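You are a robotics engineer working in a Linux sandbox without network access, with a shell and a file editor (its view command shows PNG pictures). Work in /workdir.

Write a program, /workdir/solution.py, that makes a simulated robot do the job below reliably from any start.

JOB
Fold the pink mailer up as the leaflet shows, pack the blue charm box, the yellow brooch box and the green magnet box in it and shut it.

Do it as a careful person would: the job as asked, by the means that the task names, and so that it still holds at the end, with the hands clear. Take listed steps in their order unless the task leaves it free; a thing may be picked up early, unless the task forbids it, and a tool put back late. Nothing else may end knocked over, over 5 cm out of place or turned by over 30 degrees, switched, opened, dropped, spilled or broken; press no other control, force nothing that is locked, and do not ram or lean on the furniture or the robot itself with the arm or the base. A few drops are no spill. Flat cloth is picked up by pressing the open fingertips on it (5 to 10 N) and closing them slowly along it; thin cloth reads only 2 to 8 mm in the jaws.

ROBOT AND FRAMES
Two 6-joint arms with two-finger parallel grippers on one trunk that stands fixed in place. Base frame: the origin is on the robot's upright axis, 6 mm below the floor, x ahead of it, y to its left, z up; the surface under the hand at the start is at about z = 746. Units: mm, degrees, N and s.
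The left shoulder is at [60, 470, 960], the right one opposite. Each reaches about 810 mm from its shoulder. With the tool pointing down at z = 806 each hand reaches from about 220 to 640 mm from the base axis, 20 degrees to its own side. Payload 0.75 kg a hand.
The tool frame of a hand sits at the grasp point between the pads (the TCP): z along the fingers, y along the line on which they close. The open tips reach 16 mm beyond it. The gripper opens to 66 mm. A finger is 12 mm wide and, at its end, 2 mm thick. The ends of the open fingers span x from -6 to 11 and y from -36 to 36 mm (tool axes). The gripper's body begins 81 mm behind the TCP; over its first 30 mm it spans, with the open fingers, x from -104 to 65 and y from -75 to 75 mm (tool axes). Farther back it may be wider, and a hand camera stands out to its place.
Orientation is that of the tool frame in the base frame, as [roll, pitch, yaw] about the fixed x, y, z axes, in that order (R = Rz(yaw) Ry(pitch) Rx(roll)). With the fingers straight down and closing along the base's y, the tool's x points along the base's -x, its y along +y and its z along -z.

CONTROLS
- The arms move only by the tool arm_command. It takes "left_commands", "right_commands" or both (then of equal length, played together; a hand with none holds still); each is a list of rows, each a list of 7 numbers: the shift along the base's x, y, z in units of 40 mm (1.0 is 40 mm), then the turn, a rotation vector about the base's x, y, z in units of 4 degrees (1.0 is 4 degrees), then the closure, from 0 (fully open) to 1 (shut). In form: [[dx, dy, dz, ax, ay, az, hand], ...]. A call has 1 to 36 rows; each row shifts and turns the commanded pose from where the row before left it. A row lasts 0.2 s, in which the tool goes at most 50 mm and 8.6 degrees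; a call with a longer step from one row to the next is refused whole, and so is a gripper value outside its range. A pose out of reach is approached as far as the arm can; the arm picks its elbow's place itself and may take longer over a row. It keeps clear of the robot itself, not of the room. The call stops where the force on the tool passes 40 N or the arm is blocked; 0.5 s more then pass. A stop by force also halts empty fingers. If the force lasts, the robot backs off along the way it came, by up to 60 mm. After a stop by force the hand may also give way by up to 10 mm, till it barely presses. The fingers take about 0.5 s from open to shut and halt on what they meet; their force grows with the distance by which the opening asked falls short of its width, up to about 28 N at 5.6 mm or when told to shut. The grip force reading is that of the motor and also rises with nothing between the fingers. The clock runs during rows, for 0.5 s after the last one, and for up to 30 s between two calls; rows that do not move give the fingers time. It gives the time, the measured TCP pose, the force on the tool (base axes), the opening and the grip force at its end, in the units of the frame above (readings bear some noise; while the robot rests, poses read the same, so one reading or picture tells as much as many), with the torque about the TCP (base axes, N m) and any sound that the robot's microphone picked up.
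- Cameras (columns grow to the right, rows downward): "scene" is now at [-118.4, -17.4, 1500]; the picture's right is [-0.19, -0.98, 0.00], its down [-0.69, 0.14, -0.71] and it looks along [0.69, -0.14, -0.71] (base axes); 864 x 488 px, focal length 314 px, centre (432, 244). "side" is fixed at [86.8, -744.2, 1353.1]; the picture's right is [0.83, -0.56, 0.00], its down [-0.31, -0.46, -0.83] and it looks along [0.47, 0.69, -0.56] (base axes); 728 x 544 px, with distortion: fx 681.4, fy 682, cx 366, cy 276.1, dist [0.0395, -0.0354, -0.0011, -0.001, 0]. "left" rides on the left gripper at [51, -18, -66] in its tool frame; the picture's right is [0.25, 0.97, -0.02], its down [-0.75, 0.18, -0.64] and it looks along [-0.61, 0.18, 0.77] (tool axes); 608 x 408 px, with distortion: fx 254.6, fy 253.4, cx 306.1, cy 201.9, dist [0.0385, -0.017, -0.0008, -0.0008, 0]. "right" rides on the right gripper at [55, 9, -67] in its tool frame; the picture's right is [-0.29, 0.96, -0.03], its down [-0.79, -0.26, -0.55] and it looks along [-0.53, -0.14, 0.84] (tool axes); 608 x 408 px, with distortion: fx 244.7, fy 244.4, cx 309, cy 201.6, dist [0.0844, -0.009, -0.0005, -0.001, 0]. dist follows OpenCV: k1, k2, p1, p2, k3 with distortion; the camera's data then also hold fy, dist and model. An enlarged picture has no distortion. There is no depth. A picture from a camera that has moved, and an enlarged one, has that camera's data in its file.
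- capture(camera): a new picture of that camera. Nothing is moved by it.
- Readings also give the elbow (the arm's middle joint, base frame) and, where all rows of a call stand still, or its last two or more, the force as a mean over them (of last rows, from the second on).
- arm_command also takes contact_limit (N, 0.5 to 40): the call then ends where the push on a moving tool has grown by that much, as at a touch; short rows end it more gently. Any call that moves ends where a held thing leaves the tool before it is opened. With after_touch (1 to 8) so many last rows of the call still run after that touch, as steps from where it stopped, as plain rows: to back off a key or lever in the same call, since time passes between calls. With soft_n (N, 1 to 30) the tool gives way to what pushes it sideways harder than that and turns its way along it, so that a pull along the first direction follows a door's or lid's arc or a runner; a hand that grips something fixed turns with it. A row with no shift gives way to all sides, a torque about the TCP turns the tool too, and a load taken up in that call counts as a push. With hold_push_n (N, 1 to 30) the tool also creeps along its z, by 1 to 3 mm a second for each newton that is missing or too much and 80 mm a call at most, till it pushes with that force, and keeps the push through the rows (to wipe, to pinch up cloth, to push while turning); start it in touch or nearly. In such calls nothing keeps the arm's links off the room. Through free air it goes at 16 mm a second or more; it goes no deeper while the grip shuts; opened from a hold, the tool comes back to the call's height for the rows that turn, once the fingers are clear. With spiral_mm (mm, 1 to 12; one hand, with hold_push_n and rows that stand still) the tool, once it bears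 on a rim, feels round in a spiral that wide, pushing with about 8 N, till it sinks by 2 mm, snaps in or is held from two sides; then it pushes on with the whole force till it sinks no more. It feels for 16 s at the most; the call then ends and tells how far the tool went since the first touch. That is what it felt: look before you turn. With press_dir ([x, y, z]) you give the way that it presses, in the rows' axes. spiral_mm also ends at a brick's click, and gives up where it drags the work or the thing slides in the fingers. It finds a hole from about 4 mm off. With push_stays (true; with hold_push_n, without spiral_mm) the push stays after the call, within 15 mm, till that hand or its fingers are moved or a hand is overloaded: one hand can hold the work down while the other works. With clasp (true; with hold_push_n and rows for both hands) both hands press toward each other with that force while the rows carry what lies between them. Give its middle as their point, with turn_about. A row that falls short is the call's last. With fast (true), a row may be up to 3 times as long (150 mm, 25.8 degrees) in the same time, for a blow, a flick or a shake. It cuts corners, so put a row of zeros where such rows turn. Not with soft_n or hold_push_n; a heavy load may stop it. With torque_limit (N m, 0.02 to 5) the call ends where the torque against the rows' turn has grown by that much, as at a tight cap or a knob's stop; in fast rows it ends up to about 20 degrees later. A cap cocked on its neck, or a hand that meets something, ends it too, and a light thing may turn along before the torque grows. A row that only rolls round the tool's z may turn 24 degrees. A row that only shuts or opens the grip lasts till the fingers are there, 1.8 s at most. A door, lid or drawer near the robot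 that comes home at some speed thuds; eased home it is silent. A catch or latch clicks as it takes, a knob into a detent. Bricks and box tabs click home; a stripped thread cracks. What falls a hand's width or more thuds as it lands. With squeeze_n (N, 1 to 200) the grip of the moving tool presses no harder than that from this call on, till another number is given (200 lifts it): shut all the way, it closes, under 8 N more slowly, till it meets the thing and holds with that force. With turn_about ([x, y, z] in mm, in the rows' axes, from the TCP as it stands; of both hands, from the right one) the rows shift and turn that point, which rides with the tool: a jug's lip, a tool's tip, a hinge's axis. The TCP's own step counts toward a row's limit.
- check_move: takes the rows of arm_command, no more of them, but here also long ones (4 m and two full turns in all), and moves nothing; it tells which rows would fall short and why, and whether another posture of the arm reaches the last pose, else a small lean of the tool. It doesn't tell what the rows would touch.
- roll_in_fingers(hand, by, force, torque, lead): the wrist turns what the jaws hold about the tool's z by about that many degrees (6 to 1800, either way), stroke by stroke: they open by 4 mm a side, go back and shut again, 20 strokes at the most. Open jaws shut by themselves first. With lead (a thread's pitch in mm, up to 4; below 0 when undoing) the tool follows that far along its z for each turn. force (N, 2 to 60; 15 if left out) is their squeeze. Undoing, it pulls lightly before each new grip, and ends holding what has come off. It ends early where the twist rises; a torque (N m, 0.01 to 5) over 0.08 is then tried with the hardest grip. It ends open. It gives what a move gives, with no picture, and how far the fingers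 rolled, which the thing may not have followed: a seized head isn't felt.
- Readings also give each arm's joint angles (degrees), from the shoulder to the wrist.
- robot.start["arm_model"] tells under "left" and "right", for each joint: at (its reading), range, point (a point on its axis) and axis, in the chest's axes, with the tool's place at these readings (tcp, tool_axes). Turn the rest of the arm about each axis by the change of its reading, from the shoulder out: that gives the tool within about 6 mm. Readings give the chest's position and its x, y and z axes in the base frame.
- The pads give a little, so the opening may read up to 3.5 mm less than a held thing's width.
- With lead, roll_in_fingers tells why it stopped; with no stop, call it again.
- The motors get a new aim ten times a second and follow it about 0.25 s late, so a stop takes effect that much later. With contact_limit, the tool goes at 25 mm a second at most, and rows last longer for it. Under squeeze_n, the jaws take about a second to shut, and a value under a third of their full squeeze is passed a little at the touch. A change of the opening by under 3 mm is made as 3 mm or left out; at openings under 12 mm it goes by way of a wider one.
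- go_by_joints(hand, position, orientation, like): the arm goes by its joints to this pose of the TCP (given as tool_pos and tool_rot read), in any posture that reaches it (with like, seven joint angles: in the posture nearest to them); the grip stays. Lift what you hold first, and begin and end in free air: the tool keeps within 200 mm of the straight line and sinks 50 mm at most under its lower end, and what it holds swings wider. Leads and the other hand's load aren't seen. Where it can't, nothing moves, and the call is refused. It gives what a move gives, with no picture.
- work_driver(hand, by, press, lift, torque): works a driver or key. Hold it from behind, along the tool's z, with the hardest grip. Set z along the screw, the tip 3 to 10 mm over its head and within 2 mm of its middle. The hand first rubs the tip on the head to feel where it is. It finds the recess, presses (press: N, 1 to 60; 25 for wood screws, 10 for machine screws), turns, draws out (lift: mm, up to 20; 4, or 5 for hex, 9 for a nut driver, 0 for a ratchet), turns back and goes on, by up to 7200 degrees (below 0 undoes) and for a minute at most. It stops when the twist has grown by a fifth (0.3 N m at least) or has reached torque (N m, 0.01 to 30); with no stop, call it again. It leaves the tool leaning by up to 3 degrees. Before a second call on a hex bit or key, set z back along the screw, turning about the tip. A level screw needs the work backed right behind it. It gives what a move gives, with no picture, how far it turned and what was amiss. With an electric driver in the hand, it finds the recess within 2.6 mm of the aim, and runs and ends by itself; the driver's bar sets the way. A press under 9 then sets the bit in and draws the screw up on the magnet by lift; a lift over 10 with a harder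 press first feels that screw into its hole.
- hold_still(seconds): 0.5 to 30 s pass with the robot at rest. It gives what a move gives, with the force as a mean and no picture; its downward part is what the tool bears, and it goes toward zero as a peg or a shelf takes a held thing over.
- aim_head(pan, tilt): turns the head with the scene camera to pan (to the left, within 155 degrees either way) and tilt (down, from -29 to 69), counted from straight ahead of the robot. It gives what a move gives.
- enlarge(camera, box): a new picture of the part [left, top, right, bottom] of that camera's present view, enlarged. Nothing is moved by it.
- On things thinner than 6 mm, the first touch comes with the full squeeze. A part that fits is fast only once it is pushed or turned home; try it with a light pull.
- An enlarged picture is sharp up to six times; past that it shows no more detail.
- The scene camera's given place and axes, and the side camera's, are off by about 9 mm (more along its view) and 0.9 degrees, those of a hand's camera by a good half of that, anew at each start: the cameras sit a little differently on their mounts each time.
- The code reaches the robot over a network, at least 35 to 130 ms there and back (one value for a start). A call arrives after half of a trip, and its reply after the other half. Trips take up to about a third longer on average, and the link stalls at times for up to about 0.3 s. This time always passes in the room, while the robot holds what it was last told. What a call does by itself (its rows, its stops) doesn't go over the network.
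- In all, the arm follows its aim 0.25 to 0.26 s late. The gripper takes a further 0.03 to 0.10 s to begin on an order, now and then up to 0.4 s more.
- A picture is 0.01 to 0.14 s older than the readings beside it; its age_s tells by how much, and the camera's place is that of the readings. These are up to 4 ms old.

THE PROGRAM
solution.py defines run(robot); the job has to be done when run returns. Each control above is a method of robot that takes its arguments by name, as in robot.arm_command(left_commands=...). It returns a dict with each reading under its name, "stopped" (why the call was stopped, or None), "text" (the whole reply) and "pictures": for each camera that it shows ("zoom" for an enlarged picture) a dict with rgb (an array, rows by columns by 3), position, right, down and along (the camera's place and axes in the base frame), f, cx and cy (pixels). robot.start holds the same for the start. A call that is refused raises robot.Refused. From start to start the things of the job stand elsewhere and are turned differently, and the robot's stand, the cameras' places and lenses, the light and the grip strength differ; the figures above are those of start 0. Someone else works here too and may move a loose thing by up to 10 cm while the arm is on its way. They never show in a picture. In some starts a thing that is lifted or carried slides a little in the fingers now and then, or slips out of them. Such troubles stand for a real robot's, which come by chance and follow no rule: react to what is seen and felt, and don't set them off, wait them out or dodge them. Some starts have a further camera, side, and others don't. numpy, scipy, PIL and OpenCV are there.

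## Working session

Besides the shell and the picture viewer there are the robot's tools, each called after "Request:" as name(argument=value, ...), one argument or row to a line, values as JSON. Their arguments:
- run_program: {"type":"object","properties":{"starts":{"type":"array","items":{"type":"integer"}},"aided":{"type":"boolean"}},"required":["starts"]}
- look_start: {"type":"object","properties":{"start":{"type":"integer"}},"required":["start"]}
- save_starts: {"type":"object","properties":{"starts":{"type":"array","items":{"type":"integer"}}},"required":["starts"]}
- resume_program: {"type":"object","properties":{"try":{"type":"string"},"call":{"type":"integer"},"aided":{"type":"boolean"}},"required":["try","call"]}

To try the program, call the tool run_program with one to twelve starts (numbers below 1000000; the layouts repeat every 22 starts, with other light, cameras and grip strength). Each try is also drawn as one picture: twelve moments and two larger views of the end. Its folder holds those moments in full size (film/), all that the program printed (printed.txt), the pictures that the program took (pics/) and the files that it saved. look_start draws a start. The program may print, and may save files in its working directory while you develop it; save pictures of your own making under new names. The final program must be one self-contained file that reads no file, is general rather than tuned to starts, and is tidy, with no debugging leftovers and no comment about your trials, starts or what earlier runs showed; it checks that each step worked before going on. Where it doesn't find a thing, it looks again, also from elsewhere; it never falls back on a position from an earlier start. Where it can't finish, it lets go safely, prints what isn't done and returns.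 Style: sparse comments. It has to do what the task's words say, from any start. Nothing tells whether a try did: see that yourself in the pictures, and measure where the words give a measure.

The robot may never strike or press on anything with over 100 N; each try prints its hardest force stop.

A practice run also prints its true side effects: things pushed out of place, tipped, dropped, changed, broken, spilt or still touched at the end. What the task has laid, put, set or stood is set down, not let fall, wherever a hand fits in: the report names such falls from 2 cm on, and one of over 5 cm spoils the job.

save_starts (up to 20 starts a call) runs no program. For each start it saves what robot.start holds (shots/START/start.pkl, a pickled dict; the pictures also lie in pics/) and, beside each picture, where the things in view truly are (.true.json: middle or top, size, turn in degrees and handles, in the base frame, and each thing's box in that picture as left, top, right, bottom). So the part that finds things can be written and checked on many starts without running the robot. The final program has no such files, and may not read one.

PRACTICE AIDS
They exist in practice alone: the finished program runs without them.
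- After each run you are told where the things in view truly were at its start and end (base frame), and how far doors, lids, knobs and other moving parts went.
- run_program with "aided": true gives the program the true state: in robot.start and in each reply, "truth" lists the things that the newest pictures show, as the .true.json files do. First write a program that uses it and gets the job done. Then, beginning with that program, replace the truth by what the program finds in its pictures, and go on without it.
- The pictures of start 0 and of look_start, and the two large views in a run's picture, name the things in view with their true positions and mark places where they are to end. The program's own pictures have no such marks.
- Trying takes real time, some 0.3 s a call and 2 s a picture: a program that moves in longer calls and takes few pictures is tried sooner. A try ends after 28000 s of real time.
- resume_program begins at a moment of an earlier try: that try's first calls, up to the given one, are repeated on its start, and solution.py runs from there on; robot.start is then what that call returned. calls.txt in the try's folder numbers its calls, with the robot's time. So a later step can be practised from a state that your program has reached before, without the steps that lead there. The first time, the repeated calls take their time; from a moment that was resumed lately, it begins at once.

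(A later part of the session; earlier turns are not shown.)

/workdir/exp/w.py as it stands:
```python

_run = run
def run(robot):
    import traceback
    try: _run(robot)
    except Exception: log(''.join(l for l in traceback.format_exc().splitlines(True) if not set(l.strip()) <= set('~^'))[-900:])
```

```bash
cd /workdir && ls src exp dev && wc -l src/*.py && cat b.sh l.sh s.sh r.sh && cat src/a_arm.py
```

```text
dev:
a1.py
a2.py
a3.py
a4.py
a5.py
a6.py
a7.py
a8.py
a9.py
ck.py
d_plan_v4.py
ed.py
f_fold_old.py
f_fold_v2.py
f_fold_v3.py
f_fold_v4.py
g.py
loc.py
plan22.py
pnp.pkl
scan.py
sim.py
t.py
t2.py
t3.py
util.py
vd.py

exp:
cal.py
e.py
e1.py
e2.py
e3.py
e4.py
e5.py
e6.py
e7.py
e8.py
h.py
t2.py
w.py

src:
a_arm.py
b_vis.py
c_box.py
d_plan.py
dbg.py
e_see.py
f_fold.py
g_pack.py
h_job.py
kin0.py
vis0.py
  321 src/a_arm.py
  319 src/b_vis.py
   95 src/c_box.py
  183 src/d_plan.py
   71 src/dbg.py
  143 src/e_see.py
  362 src/f_fold.py
   65 src/g_pack.py
  206 src/h_job.py
   28 src/kin0.py
   16 src/vis0.py
 1809 total
#!/bin/bash
cd /workdir; cat src/[a-z]_*.py src/dbg.py "$@" exp/w.py > solution.py; python3 -m py_compile solution.py
#!/bin/bash
cd /workdir/runs; n=${2:-$(ls | cut -d_ -f1 | sort -n | tail -1)}; for d in ${n}_start${1:-*}; do echo "== $d"; cat $d/log.txt | grep -v '^cal .* 9 \|^M0\|^  File\|^    [a-z]*[:. ]' | awk '/^> /{l=substr($0,3); gsub(/the /,"",l); next} /^  c[0-9]/{sub(/^ /,l); l=""} {print}' | cut -c1-170; done
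#!/bin/bash
# contact sheet of the snaps of the last run: s.sh cols width from to [run]
cd /workdir/dev; python3 -c "
from util import *
d='/workdir/runs/$5' if '$5' else last()
f=sorted(glob.glob(d+'/s*.jpg'))[${3:-0}:${4:-99}]
sheet([(255*(np.array(Image.open(i))/255.)**.8).astype('u1') for i in f],'/workdir/pics/s.png',${1:-4},${2:-360},[os.path.basename(i)[1:-4] for i in f])"
#!/bin/bash
cd /workdir; python3 ${1:-dev/t.py} "${@:2}" 2>&1 | grep -v '^  File\|~~\|\^^'
"""Folds a roll-end mailer, packs three small boxes in it and shuts it.

Lengths are in mm and angles in degrees. The world frame is the base frame with z = 0 on the table.
"""
import re
from collections import Counter, namedtuple
from copy import copy

import cv2
import numpy as np
from scipy.optimize import least_squares
from scipy.sparse.csgraph import dijkstra
from scipy.spatial import cKDTree
from scipy.spatial.transform import Rotation

TABLE = np.array([0.0, 0.0, 742.0])  # first guess only; the cameras measure the true height
X, Y, Z = np.eye(3)


class Trouble(Exception):
    """A step did not work."""


class OutOfReach(Trouble):
    """A path leaves the arm's range."""


def vec(*values):
    return np.array(values, float)


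def unit(v):
    return v / (np.linalg.norm(v, axis=-1, keepdims=True) + 1e-12)


def cs(angle):
    return np.cos(np.radians(angle)), np.sin(np.radians(angle))


def bearing(y, x):
    return np.degrees(np.arctan2(y, x))


def wrap(angle, period=360):
    return (angle + period / 2) % period - period / 2


def about(axis, angle):
    """The rotation about a unit axis, for one angle or an array of them."""
    c, s = cs(np.asarray(angle, float)[..., None, None])
    K = np.array([[0, -axis[2], axis[1]], [axis[2], 0, -axis[0]], [-axis[1], axis[0], 0]])
    return np.eye(3) + s * K + (1 - c) * (K @ K)


def ry(angle):
    return about(Y, angle)


def rz(angle):
    return about(Z, angle)


def turn(rotvec):
    return cv2.Rodrigues(np.radians(np.asarray(rotvec, float)))[0]


def rotvec(R):
    return Rotation.from_matrix(R).as_rotvec(degrees=True)


def apply(frame, points):
    return np.asarray(points, float) @ frame[1].T + frame[0]


def compose(a, b):
    return apply(a, b[0]), a[1] @ b[1]


def invert(frame):
    return -frame[0] @ frame[1], frame[1].T


# ---------------------------------------------------------------- arms

UPPER_ARM, CRANK, FOREARM, HAND = 305.94, 11.31, 300.0, 199.7
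TIP = vec(2.85, 0, 16)  # midway between the fingers' ends, from the TCP
OPEN = 66.0
DOWN = ry(180)
STIFFNESS = vec(130, 190, 260, 45, 55, 30)  # N m / rad
JOINT_LOW = vec(-170, -100, 35, -171, -102, -171)
JOINT_HIGH = vec(170, 67, 160, 171, 123, 171)
Way = namedtuple("Way", "p R gap push", defaults=(None, np.zeros(3)))


def chain(q, side):
    """The TCP's pose, and each joint's axis and place."""
    q = np.moveaxis(q, -1, 0)
    waist = rz(side * q[0])
    shoulder = vec(60, -470 * side, 960) + 0 * waist[..., 0]
    elbow = shoulder + (waist @ ry(q[1] + CRANK))[..., 2] * UPPER_ARM
    fore = waist @ ry(q[1] + q[2]) @ rz(side * q[3])
    wrist = elbow + fore[..., 2] * FOREARM
    R = fore @ ry(q[4]) @ rz(side * q[5])
    axes = [side * waist[..., 2], waist[..., 1], waist[..., 1], side * fore[..., 2], fore[..., 1], side * R[..., 2]]
    places = [shoulder, shoulder, elbow, wrist, wrist, wrist]
    return wrist + R[..., 2] * HAND, R, np.stack(axes, -2), np.stack(places, -2)


def solve_joints(p, R, side, near=None):
    x, y, z = np.moveaxis(p - R[..., 2] * HAND - vec(60, -470 * side, 960), -1, 0)
    d = np.sqrt(x * x + y * y + z * z)
    heading, slope = bearing(y, x), bearing(np.hypot(x, y), z)
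    a, b = (np.degrees(np.arccos(np.clip((m * m + d * d - n * n) / (2 * m * d), -1, 1)))
            for m, n in ((UPPER_ARM, FOREARM), (FOREARM, UPPER_ARM)))
    W = np.moveaxis(ry(-slope - b) @ rz(-heading) @ R, (-2, -1), (0, 1))
    q = np.stack([side * heading, slope - a - CRANK, a + b + CRANK, side * bearing(W[1, 2], W[0, 2]),
                  bearing(np.hypot(W[0, 2], W[1, 2]), W[2, 2]), side * bearing(W[2, 1], -W[2, 0])], -1)
    if near is None:
        return q
    options = [near + wrap(o - near) for o in (q, q * [1, 1, 1, 1, -1, 1] + [0, 0, 0, 180, 0, 180])]
    return min(options, key=lambda o: np.abs(o - near).sum())


def joint_margin(q):
    return np.minimum(q - JOINT_LOW, JOINT_HIGH - q).min(-1)


class Servo:
    """Learns how far the soft joints trail their command, and leads them by that much."""

    def __init__(self, side):
        self.side = side
        # the command's offset (6), the joints' dead bands (6), their sag (5), the band's growth with load
        self.state = np.r_[np.zeros(6), 0.16, 0.65, 0.45, 0.12, 0.2, 0.2, -0.2, -0.12, 0, 0, 0, 0.06]
        self.cov = np.diag(np.r_[4, 4, 6, 1, 1, 1, 0.07, 0.25, 0.15, 0.1, 0.1, 0.1,
                                 0.08, 0.08, 0.5, 0.5, 1, 0.02] ** 2)

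    def terms(self, q, sense):
        """Maps the state to the lead of the TCP's position and orientation."""
        p, R, axes, places = chain(q, self.side)
        J = np.r_[np.radians(np.cross(axes, p - places)).T, axes.T]
        load = np.zeros(6)
        for mass, centre, n in ((0.8, 0.35 * places[1] + 0.65 * places[2], 2), (0.7, places[2:4].mean(0), 3),
                                (0.75, places[3] + R @ [-20, 0, 100], 6)):
            load[:n] -= 0.00981 * mass * np.cross(axes, centre - places)[:n, 2]
        offset = np.eye(6)
        offset[3:, 3:] = R
        return np.c_[offset, J * sense, (J * load)[:, 1:], J[:, 1] * sense[1] * abs(load[1])]

    def command(self, q, sense):
        p, R = chain(q, self.side)[:2]
        lead = self.terms(q, sense) @ self.state
        return p + lead[:3], turn(lead[3:]) @ R

    def give(self, q, push):
        """How far the joints yield when the fingers' ends push with this force."""
        p, R, axes, places = chain(q, self.side)
        return np.degrees(np.cross(axes, (p + R @ TIP)[..., None, :] - places) @ push / 1000 / STIFFNESS)

    def drift(self, mm):
        self.cov[:6, :6] += np.diag([mm ** 2] * 3 + [(mm / 7) ** 2] * 3)

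    def learn(self, q, sense, reached):
        p, R = chain(q, self.side)[:2]
        H = self.terms(q, sense)
        self.drift(max(0, np.linalg.norm(p - reached[0]) - 9))
        gain = self.cov @ H.T @ np.linalg.inv(H @ self.cov @ H.T + np.diag([0.7, 0.7, 1.0] + [0.06] * 3))
        self.state += gain @ np.r_[p - reached[0], rotvec(R @ reached[1].T)]
        self.cov -= gain @ H @ self.cov


class Arm:
    """One arm. Its poses are those of the point between the fingers' ends, in the world frame."""

    def __init__(self, robot, name):
        self.robot, self.name = robot, name
        self.side = 1 if name == "right" else -1
        self.base = (-TABLE, np.eye(3))
        self.zeros = np.zeros(6)
        self.mount = self.wide = self.partner = None
        self.servo = Servo(self.side)
        self.note(robot.start)
        self.goal, self.sense = self.joints.copy(), np.zeros(6)
        self.sent = self.servo.command(self.goal, self.sense)
        self.gap, self.squeeze, self.push = OPEN, 200, np.zeros(3)
        self.clicks, self.loaded = 0, False

    def note(self, reply):
        self.reply = reply
        self.reading = (vec(*reply[self.name + "_tool_pos"]),
                        Rotation.from_euler("xyz", reply[self.name + "_tool_rot"], degrees=True).as_matrix())
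        self.joints = solve_joints(*self.reading, self.side, np.delete(reply[self.name + "_joint angles"], 2))
        self.width = reply[self.name + "_grip_width"]

    def forward(self, q):
        p, R = chain(q + self.zeros, self.side)[:2]
        return compose(self.base, (p + R @ TIP, R))

    def inverse(self, p, R, near=None):
        p, R = compose(invert(self.base), (p - R @ TIP, R))
        return solve_joints(p, R, self.side, near) - self.zeros

    @property
    def pose(self):
        return self.forward(self.joints)

    @property
    def aim(self):
        return self.forward(self.goal)

    @property
    def shoulder(self):
        return apply(self.base, vec(60, -470 * self.side, 960))

    def trace(self, path, q):
        """Joint angles, opening and push in small steps along a list of Way."""
        extra = np.r_[self.gap, self.push]
        steps = [np.r_[q, extra]]
        p0, R0 = self.forward(q)
        for p, R, gap, push in path:
            swing, new = rotvec(R @ R0.T), np.r_[extra[0] if gap is None else gap, push]
            n = int(max(np.linalg.norm(p - p0) / 8, np.linalg.norm(swing) / 3)) + 1
            for t in np.arange(1, n + 1) / n:
                q = self.inverse(p0 + (p - p0) * t, turn(swing * t) @ R0, q)
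                steps.append(np.r_[q, extra + (new - extra) * t])
            p0, R0, extra = p, R, new
        return np.array(steps)

    def move(self, path, speed=60, free=False):
        """Follows a path; free says that it ends in the air."""
        steps = self.trace(path, self.goal)
        if joint_margin(steps[1:, :6]).min() < -1.5:
            raise OutOfReach(f"the {self.name} arm cannot follow its path")
        self.play(steps, speed, free)

    def play(self, steps, speed, free):
        points, R = map(np.array, zip(*map(self.forward, steps[:, :6])))
        change = np.abs(np.diff(steps, axis=0))
        spans = np.max([np.linalg.norm(np.diff(points, axis=0), axis=1) / speed,
                        np.linalg.norm(rotvec(R[1:] @ np.swapaxes(R[:-1], 1, 2)), axis=1) / 39,
                        change[:, :6].max(axis=1) / min(34.0, 10 + speed / 3),
                        change[:, 6] / 60, change[:, 7:].max(axis=1) / 15], axis=0) + 1e-6
        clock = np.r_[0, np.cumsum(spans)]
        n = int(clock[-1] / 0.2) + 3
        pace = np.minimum(1, np.minimum(np.arange(1, n + 1) / 2, (np.arange(n, 0, -1) - 0.6) / 3))
        commands, last = [], self.goal + self.servo.give(self.goal, self.push)
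        for t in np.cumsum(pace) / pace.sum() * clock[-1]:
            step = vec(*(np.interp(t, clock, column) for column in steps.T))
            self.goal, self.push = step[:6], step[7:]
            gap = 0 if step[6] < 4 else OPEN if step[6] > OPEN - 3.2 else step[6]
            if abs(gap - self.gap) > 3.1:
                self.gap = gap
            q = self.goal + self.servo.give(self.goal, self.push)
            self.sense, last = np.clip(self.sense + (q - last) / 0.06, -1, 1), q
            commands.append((*self.servo.command(q, self.sense), self.gap))
        self.send(commands + commands[-1:])
        self.goal = solve_joints(*chain(self.goal, self.side)[:2], self.side, self.joints)
        if free:
            self.servo.learn(self.goal, self.sense, self.reading)

    def row_to(self, p, R, gap):
        shift, swing = p - self.sent[0], rotvec(R @ self.sent[1].T)
        share = 1 / max(1, np.linalg.norm(shift) / 48, np.linalg.norm(swing) / 8.4)
        self.sent = (self.sent[0] + shift * share, turn(swing * share) @ self.sent[1])
        return np.r_[shift * share / 40, swing * share / 4, np.clip(1 - gap / OPEN, 0, 1)].tolist()

    def send(self, commands):
        while commands:
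            count = -(-len(commands) // (len(commands) // 36 + 1))
            rows = [self.row_to(*command) for command in commands[:count]]
            self.note(self.robot.arm_command(**{self.name + "_commands": rows}, squeeze_n=self.squeeze))
            self.clicks += self.reply["text"].count("click")
            self.servo.drift(20 if "out of reach" in self.reply["text"] else 0.5)
            if why := self.reply["stopped"]:
                count = int((re.findall(r"row (\d+)", why) or [count])[0])
                log('   stop', self.reply['left_force'], self.reply['right_force'])
                self.partner.follow_stop(self.reply)
                self.sent = self.servo.command(self.joints, np.zeros(6))
                self.servo.drift(8)
                if "left the tool" not in why or commands[count - 1][2] == 0:
                    self.goal, self.gap = self.joints.copy(), commands[count - 1][2]
                    self.sense, self.push = np.zeros(6), np.zeros(3)
                    raise Trouble(f"the {self.name} arm was {why}")
            commands = commands[count:]

    def follow_stop(self, reply):
        """A stop of the other arm may have taken away this one's push, too; if so, builds it up again."""
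        self.note(reply)
        self.servo.drift(6)
        if self.push.any() and reply[self.name + "_force"][2] < -0.5 * self.push[2]:
            way = Way(*self.aim, push=self.push)
            self.sent, self.push = self.servo.command(self.joints, np.zeros(6)), np.zeros(3)
            self.move([way])

    def grip(self, gap):
        self.gap = gap
        self.send([(*self.sent, gap)] * 2)

    def shift(self, by, speed=60, free=True):
        p, R = self.aim
        return self.move([Way(p + by, R)], speed, free)

    def swing(self, p, R, gap=None, q=None):
        """Goes through free air by the joints, raised where that way would sag."""
        q = self.inverse(p, R) if q is None else q
        if joint_margin(q) < -1.5:
            raise OutOfReach(f"the {self.name} arm cannot reach its aim")
        start = self.aim[0]
        steps = np.linspace(np.r_[self.goal, self.gap, self.push], np.r_[q, self.gap if gap is None else gap, 0, 0, 0], 30)
        for step, on_line in zip(steps[1:], np.linspace(start, p, 30)[1:]):
            for _ in range(4):
                tcp, _, axes, places = chain(step[:6], self.side)
                J = np.radians(np.cross(axes[:3], tcp - places[:3])).T
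                step[:3] += np.linalg.solve(J.T @ J + 0.3 * np.eye(3), J.T @ (on_line - self.forward(step[:6])[0]))
                step[:3] = np.clip(step[:3], JOINT_LOW[:3] - 1.5, JOINT_HIGH[:3] + 1.5)
        self.play(steps, 180, True)

    def park(self):
        self.swing(vec(330, -500 * self.side, 300), DOWN, OPEN)
```

```bash
cd /workdir && cat src/h_job.py src/g_pack.py
```

```text
# ---------------------------------------------------------------- the job

# Where the arms reach the mailer best in each stage, and which side of it the left hand holds.
Stage = namedtuple("Stage", "name x y heading side")
FRONT = Stage("front wall", 410, -240, -8, 1)
BACK = Stage("back wall", 390, -235, -12, 1)
FLANKS = {-1: Stage("right side", 410, -240, -5, 1), 1: Stage("left side", 405, -160, 192, -1)}
LID = Stage("lid's flaps", 400, -155, 192, -1)
PACKING = Stage("packing", 400, -155, 192, None)
SHUTTING = Stage("shutting", 400, -155, 192, -1)
Step = namedtuple("Step", "stage name actions result")


class Job(Packer):
    def __init__(self, robot):
        super().__init__(robot)
        self.head = Head(robot)
        self.items, self.tries, self.stage = {}, Counter(), None

    def prepare(self):
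        for arm in (self.left, self.right):
            arm.park()
        self.head.face(vec(400, -150, 0))
        self.mailer = self.before = Mailer(self.head.find_blank(True))
        pink = pinkness(self.head.wide.rgb)
        card = np.median(sample(pink, self.head.wide.project(self.mailer.cloud())[None]))
        self.tint = (max(0, np.median(pink[robot_mask(self.head.wide.rgb, 3, 3) == 0])), card)
        log('tint', *self.tint)
        self.map_table()
        self.calibrate(self.right)
        self.settle(FRONT)
        self.calibrate(self.left)

    def calibrate(self, arm):
        calibrate_arm(arm, self.mailer.place, survey(arm, self.mailer.place))
        if arm is self.left:
            arm.park()
        self.observe()

    def locked(self, s):
        outer, top, inner = (self.before[name] for name in side_panels(s))
        return outer > 80 and top + inner > 165

    def observe(self, result=None):
        """Looks at the mailer with the head and the right hand, and updates its place and shape."""
        self.stand_back()
        fixed = {}
        for s in filter(self.locked, SIDES):
            fixed |= dict(zip(side_panels(s), (90, 80, 100)))
            fixed |= {name: 90 for end in ENDS.values() for name in (f"{end} wall", f"{SIDES[s]} {end} ear")}
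        before, result = self.before.moved(self.mailer.place).bent(fixed), result or {}
        balls = [ball for arm in (self.left, self.right) for ball in zip(*arm_balls(arm, arm.joints, arm.width)[:2])]
        for margin in (35, 150):
            corners = np.r_[before.corners(), before.bent(result).corners()]
            points = (corners[:, None] + margin * np.array([X, -X, Y, -Y])).reshape(-1, 3)
            sights = [Sight(view, self.tint, balls) for view in (self.head.zoom(points), hand_zoom(self.right, points))]
            self.debug = (sights, before, result, fixed, balls)
            shape = fit_shape(sights, before, result, fixed)
            if sights[0].agreement(shape) > 0.7:
                self.mailer = self.before = shape
                return
        raise Trouble("the mailer cannot be made out")

    def map_table(self, *ignored):
        self.clutter = Clutter(self.head.look(), [self.mailer.cloud([name]) for name in PANELS] + list(ignored))

    def approach(self, arm, way, name=None):
        self.travel(arm, way)

    def folding_steps(self):
        """What is still to be folded, in order."""
        m = self.mailer

        def flat(name, *edge):
            return m.at(name, *edge, 0)[2] < 9

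        def more(name, first):
            return first + 4 * min(2, self.tries[name])

        spots = (-30, 30, 60)
        if flat("front wall", -119.5, 0):
            yield Step(FRONT, "prise the front wall", [self.prise("front wall", (-116.5, v), 40, (48, OPEN)) for v in (-100, 100)], {"front wall": 16})
        if m["front wall"] < 55:
            yield Step(FRONT, "raise the front wall", map(self.raise_front_wall, spots), {"front wall": 70})
        if m["front wall"] < 85:
            name = "crease the front wall"
            yield Step(FRONT, name, [self.press_front_wall(v, more(name, 149)) for v in spots], {"front wall": 91, "left front ear": -22, "right front ear": -22})
        if flat("right lid wing", 182, -136.2):
            yield Step(BACK, "prise the lid", [self.prise("right lid wing", (182, -136.2), 36)], {"right lid wing": 15})
        if m["back wall"] < 85:
            name = "fold the back wall"
            yield Step(BACK, name, [self.fold_back_wall(more(name, 154))], {"back wall": 91, "lid": -42, "right lid wing": 5, "left back ear": -28, "right back ear": -28})
        for s, stage in FLANKS.items():
            outer, top, inner = names = side_panels(s)
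            if m[outer] > 80 and m[top] + m[inner] > 165:
                continue
            if flat(inner, 0, 224.3 * s):
                yield Step(stage, f"prise the {inner}", [self.prise(inner, (0, 224.3 * s), 40)], {inner: 16})
            for end in ENDS:
                ear = f"{SIDES[s]} {ENDS[end]} ear"
                name = f"fold the {ear}"
                if not 84 < m[ear] < 97:
                    angles = [77] if m[ear] > 90 else [a for a in (more(name, 152), 80, 60, 40) if a > m[ear] + 40]
                    yield Step(stage, name, [self.fold_ear(s, end, angle) for angle in angles], {ear: 90})
            if m[outer] < 33:
                yield Step(stage, f"raise the {outer}", [self.raise_side(s)], dict(zip(names, (47, 0, 22))))
            yield Step(stage, f"roll the {inner} in", [self.roll_side(s)], dict(zip(names, (90, 80, 100))))
        for s, side in SIDES.items():
            wing = f"{side} lid wing"
            name = f"fold the {wing}"
            if not 84 < m[wing] < 100:
                yield Step(LID, name, [self.fold_wing(s, 79 if m[wing] > 90 else more(name, 155))], {wing: 90, "tuck flap": -12})
        if m["tuck flap"] < 45:
            yield Step(LID, "fold the tuck flap", [self.fold_flap(s, a) for a in (120, 105) for s in SIDES], {"tuck flap": 70})

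    def packing_steps(self):
        return iter(())

    def next_step(self):
        for steps in (self.folding_steps(), self.packing_steps()):
            for step in steps:
                return step
        if self.mailer["lid"] < 87:
            return Step(SHUTTING, "shut the lid", [self.shut()], {"lid": 91, "tuck flap": 88})

    def price_at(self, place, stage, limit=TOO_DEAR):
        """The price of the most cramped of a stage's remaining steps, were the mailer at that place."""
        twin, worst = copy(self), 0
        twin.left, twin.mailer = copy(self.left), self.mailer.moved(place)
        if stage.side and (self.held != stage.side or place is not self.mailer.place):
            worst, twin.left.goal, twin.left.gap = next(twin.hold(stage.side))
        while worst < limit and (step := twin.next_step()) and step.stage is stage and step.result:
            worst = max(worst, self.cheapest(step.actions)[1].cost)
            twin.mailer = twin.mailer.bent(step.result)
        return worst

    def best_place(self, stage):
        """A free place on the table where the arms have room for a stage."""
        best = (self.price_at(self.mailer.place, stage) - 30, self.mailer.place)
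        home, shifts = vec(stage.x, stage.y, 0), np.mgrid[-100:61:10, -150:121:15, 0:1].reshape(3, -1).T
        options, costs = [], []
        for swing in range(-30, 31, 6) if best[0] > AMPLE else ():
            options.extend(shifts + swing * Z)
            costs.extend(20 * self.blocked(self.mailer.moved((home, rz(stage.heading + swing))), shifts))
        if options:
            scaled = np.array(options) / [30, 60, 12]
            ranks = costs + 6 * (scaled ** 2).sum(1)
            for _ in range(14):
                i = ranks.argmin()
                place = (home + options[i] * [1, 1, 0], rz(stage.heading + options[i][2]))
                cost = costs[i] + self.price_at(place, stage, min(TOO_DEAR, best[0] - costs[i]))
                if cost < best[0]:
                    best = (cost, place)
                if best[0] < AMPLE:
                    break
                ranks += 30 * np.exp(-((scaled - scaled[i]) ** 2).sum(1))
        log('  place', stage.name, best[0], best[1][0], bearing(*best[1][1][1::-1, 0]))
        return best[1]

    def settle(self, stage):
        """Brings the mailer to a good place for a stage."""
        if self.held and self.held != stage.side:
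            self.let_go()
            self.observe()
        for _ in range(4):
            p, Q = self.best_place(stage)
            swing = rotvec(Q @ self.mailer.place[1].T)[2]
            if np.linalg.norm(p - self.mailer.place[0]) < 6 and abs(swing) < 3:
                break
            if self.held:
                self.let_go()
                self.observe()
            shove = self.slide if self.mailer["front wall"] > 75 else self.drag
            self.do(*(shove(p, a) for a in (swing, swing - 360 * np.sign(swing)) if abs(a) < 240))
            self.observe()
        self.stage = stage

    def recover(self):
        for arm in (self.right, self.left):
            arm.squeeze, arm.loaded = 200, False
        self.right.grip(min(OPEN, self.right.width + 14))
        self.right.shift(-40 * self.right.aim[1][:, 2])
        self.stage = None

    def work(self):
        while step := self.next_step():
            if self.tries[step.name] > 2:
                raise Trouble(f"could not {step.name}")
            log('>', step.name)
            try:
                if self.stage is not step.stage:
                    self.settle(step.stage)
                elif self.held != step.stage.side:
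                    self.do(self.hold(step.stage.side))
                    self.observe()
                else:
                    self.do(*step.actions)
                    self.observe(step.result)
                    self.tries[step.name] += 1
            except Trouble as trouble:
                log('TROUBLE', trouble)
                self.tries[step.name] += 1
                self.recover()
                self.observe(step.result)


# ---------------------------------------------------------------- packing

ROW = 4  # the boxes lie in a row this far behind the middle of the mailer's bottom


class Packer(Folder):
    def carry(self, arm, name, goal):
        """Takes a box by its long sides and sets it down at the goal."""
        item, (R, cost) = self.items[name], leaning(Y, -Z, np.arange(-42, 43, 7))
        first, last, flip, i = np.array(np.meshgrid([0, -9, 9], [0, -9, 9], [0, 180], range(len(R)))).reshape(4, -1)
        cost = 6 * cost[i] + 3 * (np.abs(first) + np.abs(last))
        width, height = item.size[1], item.size[2] - 11
        take = Key(item.place[0] + height * Z, item.place[1] @ about(X, first) @ R[i], width + 14, self.mailer, cost=cost)
        put = Key(goal[0] + height * Z, goal[1] @ rz(flip) @ about(X, last) @ R[i], width + 6, self.mailer)
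        over, above = backed(take, 45), shifted(put, 100 * Z)
        pick = yield from self.choose(arm, [over, take, shifted(take, 45 * Z), above, put])

        def bear(key, speed, free=True):
            arm.move([pick(key._replace(gap=arm.gap))], speed, free)
            if abs(arm.width - width) > 8:
                raise Trouble(f"the {name} is not between the fingers")

        self.approach(arm, pick(over), name)
        arm.move([pick(backed(take, 22))], 50, True)
        arm.move([pick(take)], 30)
        arm.squeeze = 9
        arm.grip(width - 18)
        self.peek("gripped")
        bear(shifted(take, 12 * Z), 30)
        bear(shifted(take, 45 * Z), 60)
        arm.loaded = True
        self.approach(arm, pick(above._replace(gap=arm.gap)))
        arm.loaded = False
        bear(shifted(put, 12 * Z), 60)
        bear(put._replace(push=-2 * Z), 20, False)
        self.peek("put")
        self.items[name] = item._replace(place=goal)
        arm.squeeze = 200
        arm.grip(arm.width + 7)
        arm.move([pick(above._replace(gap=arm.gap))], 60, True)

    def spread(self, gap):
        """Opens the jaws between two packed boxes, to make room for the third."""
        m, arm, (R, cost) = self.mailer, self.right, leaning(Y, -Z, np.arange(-14, 15, 7))
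        key = Key(apply(m.place, (ROW, 0, BOARD + 7)), m.place[1] @ R, 0, m, cost=6 * cost)
        keys = [shifted(key, 90 * Z), shifted(key, 25 * Z), key, key._replace(gap=gap), shifted(key, 90 * Z, gap=gap)]
        ways = list(map((yield from self.choose(arm, keys)), keys))
        self.approach(arm, ways[0])
        arm.move(ways[1:2], 60, True)
        arm.move(ways[2:4], 30)
        arm.move(ways[4:], 60, True)

    def close_up(self, s, edge, top):
        """Pushes the outer box on side s in to that edge, clear of the lid's wing."""
        m, arm, (R, cost) = self.mailer, self.right, leaning(Y, -Z, np.arange(-14, 15, 7))
        R = m.place[1] @ about(X, 26 * s) @ R
        keys = [Key(apply(m.place, (ROW, s * v, z)), R, 0, m, cost=6 * cost) for v, z in (
            (65, 95), (80, top + 12), (82, top - 5), (edge + 7, top - 5), (edge + 7, top + 12), (65, 95))]
        ways = list(map((yield from self.choose(arm, keys)), keys))
        self.approach(arm, ways[0])
        arm.move(ways[1:2], 60, True)
        arm.move(ways[2:4], 12)
        arm.move(ways[4:], 60, True)
```

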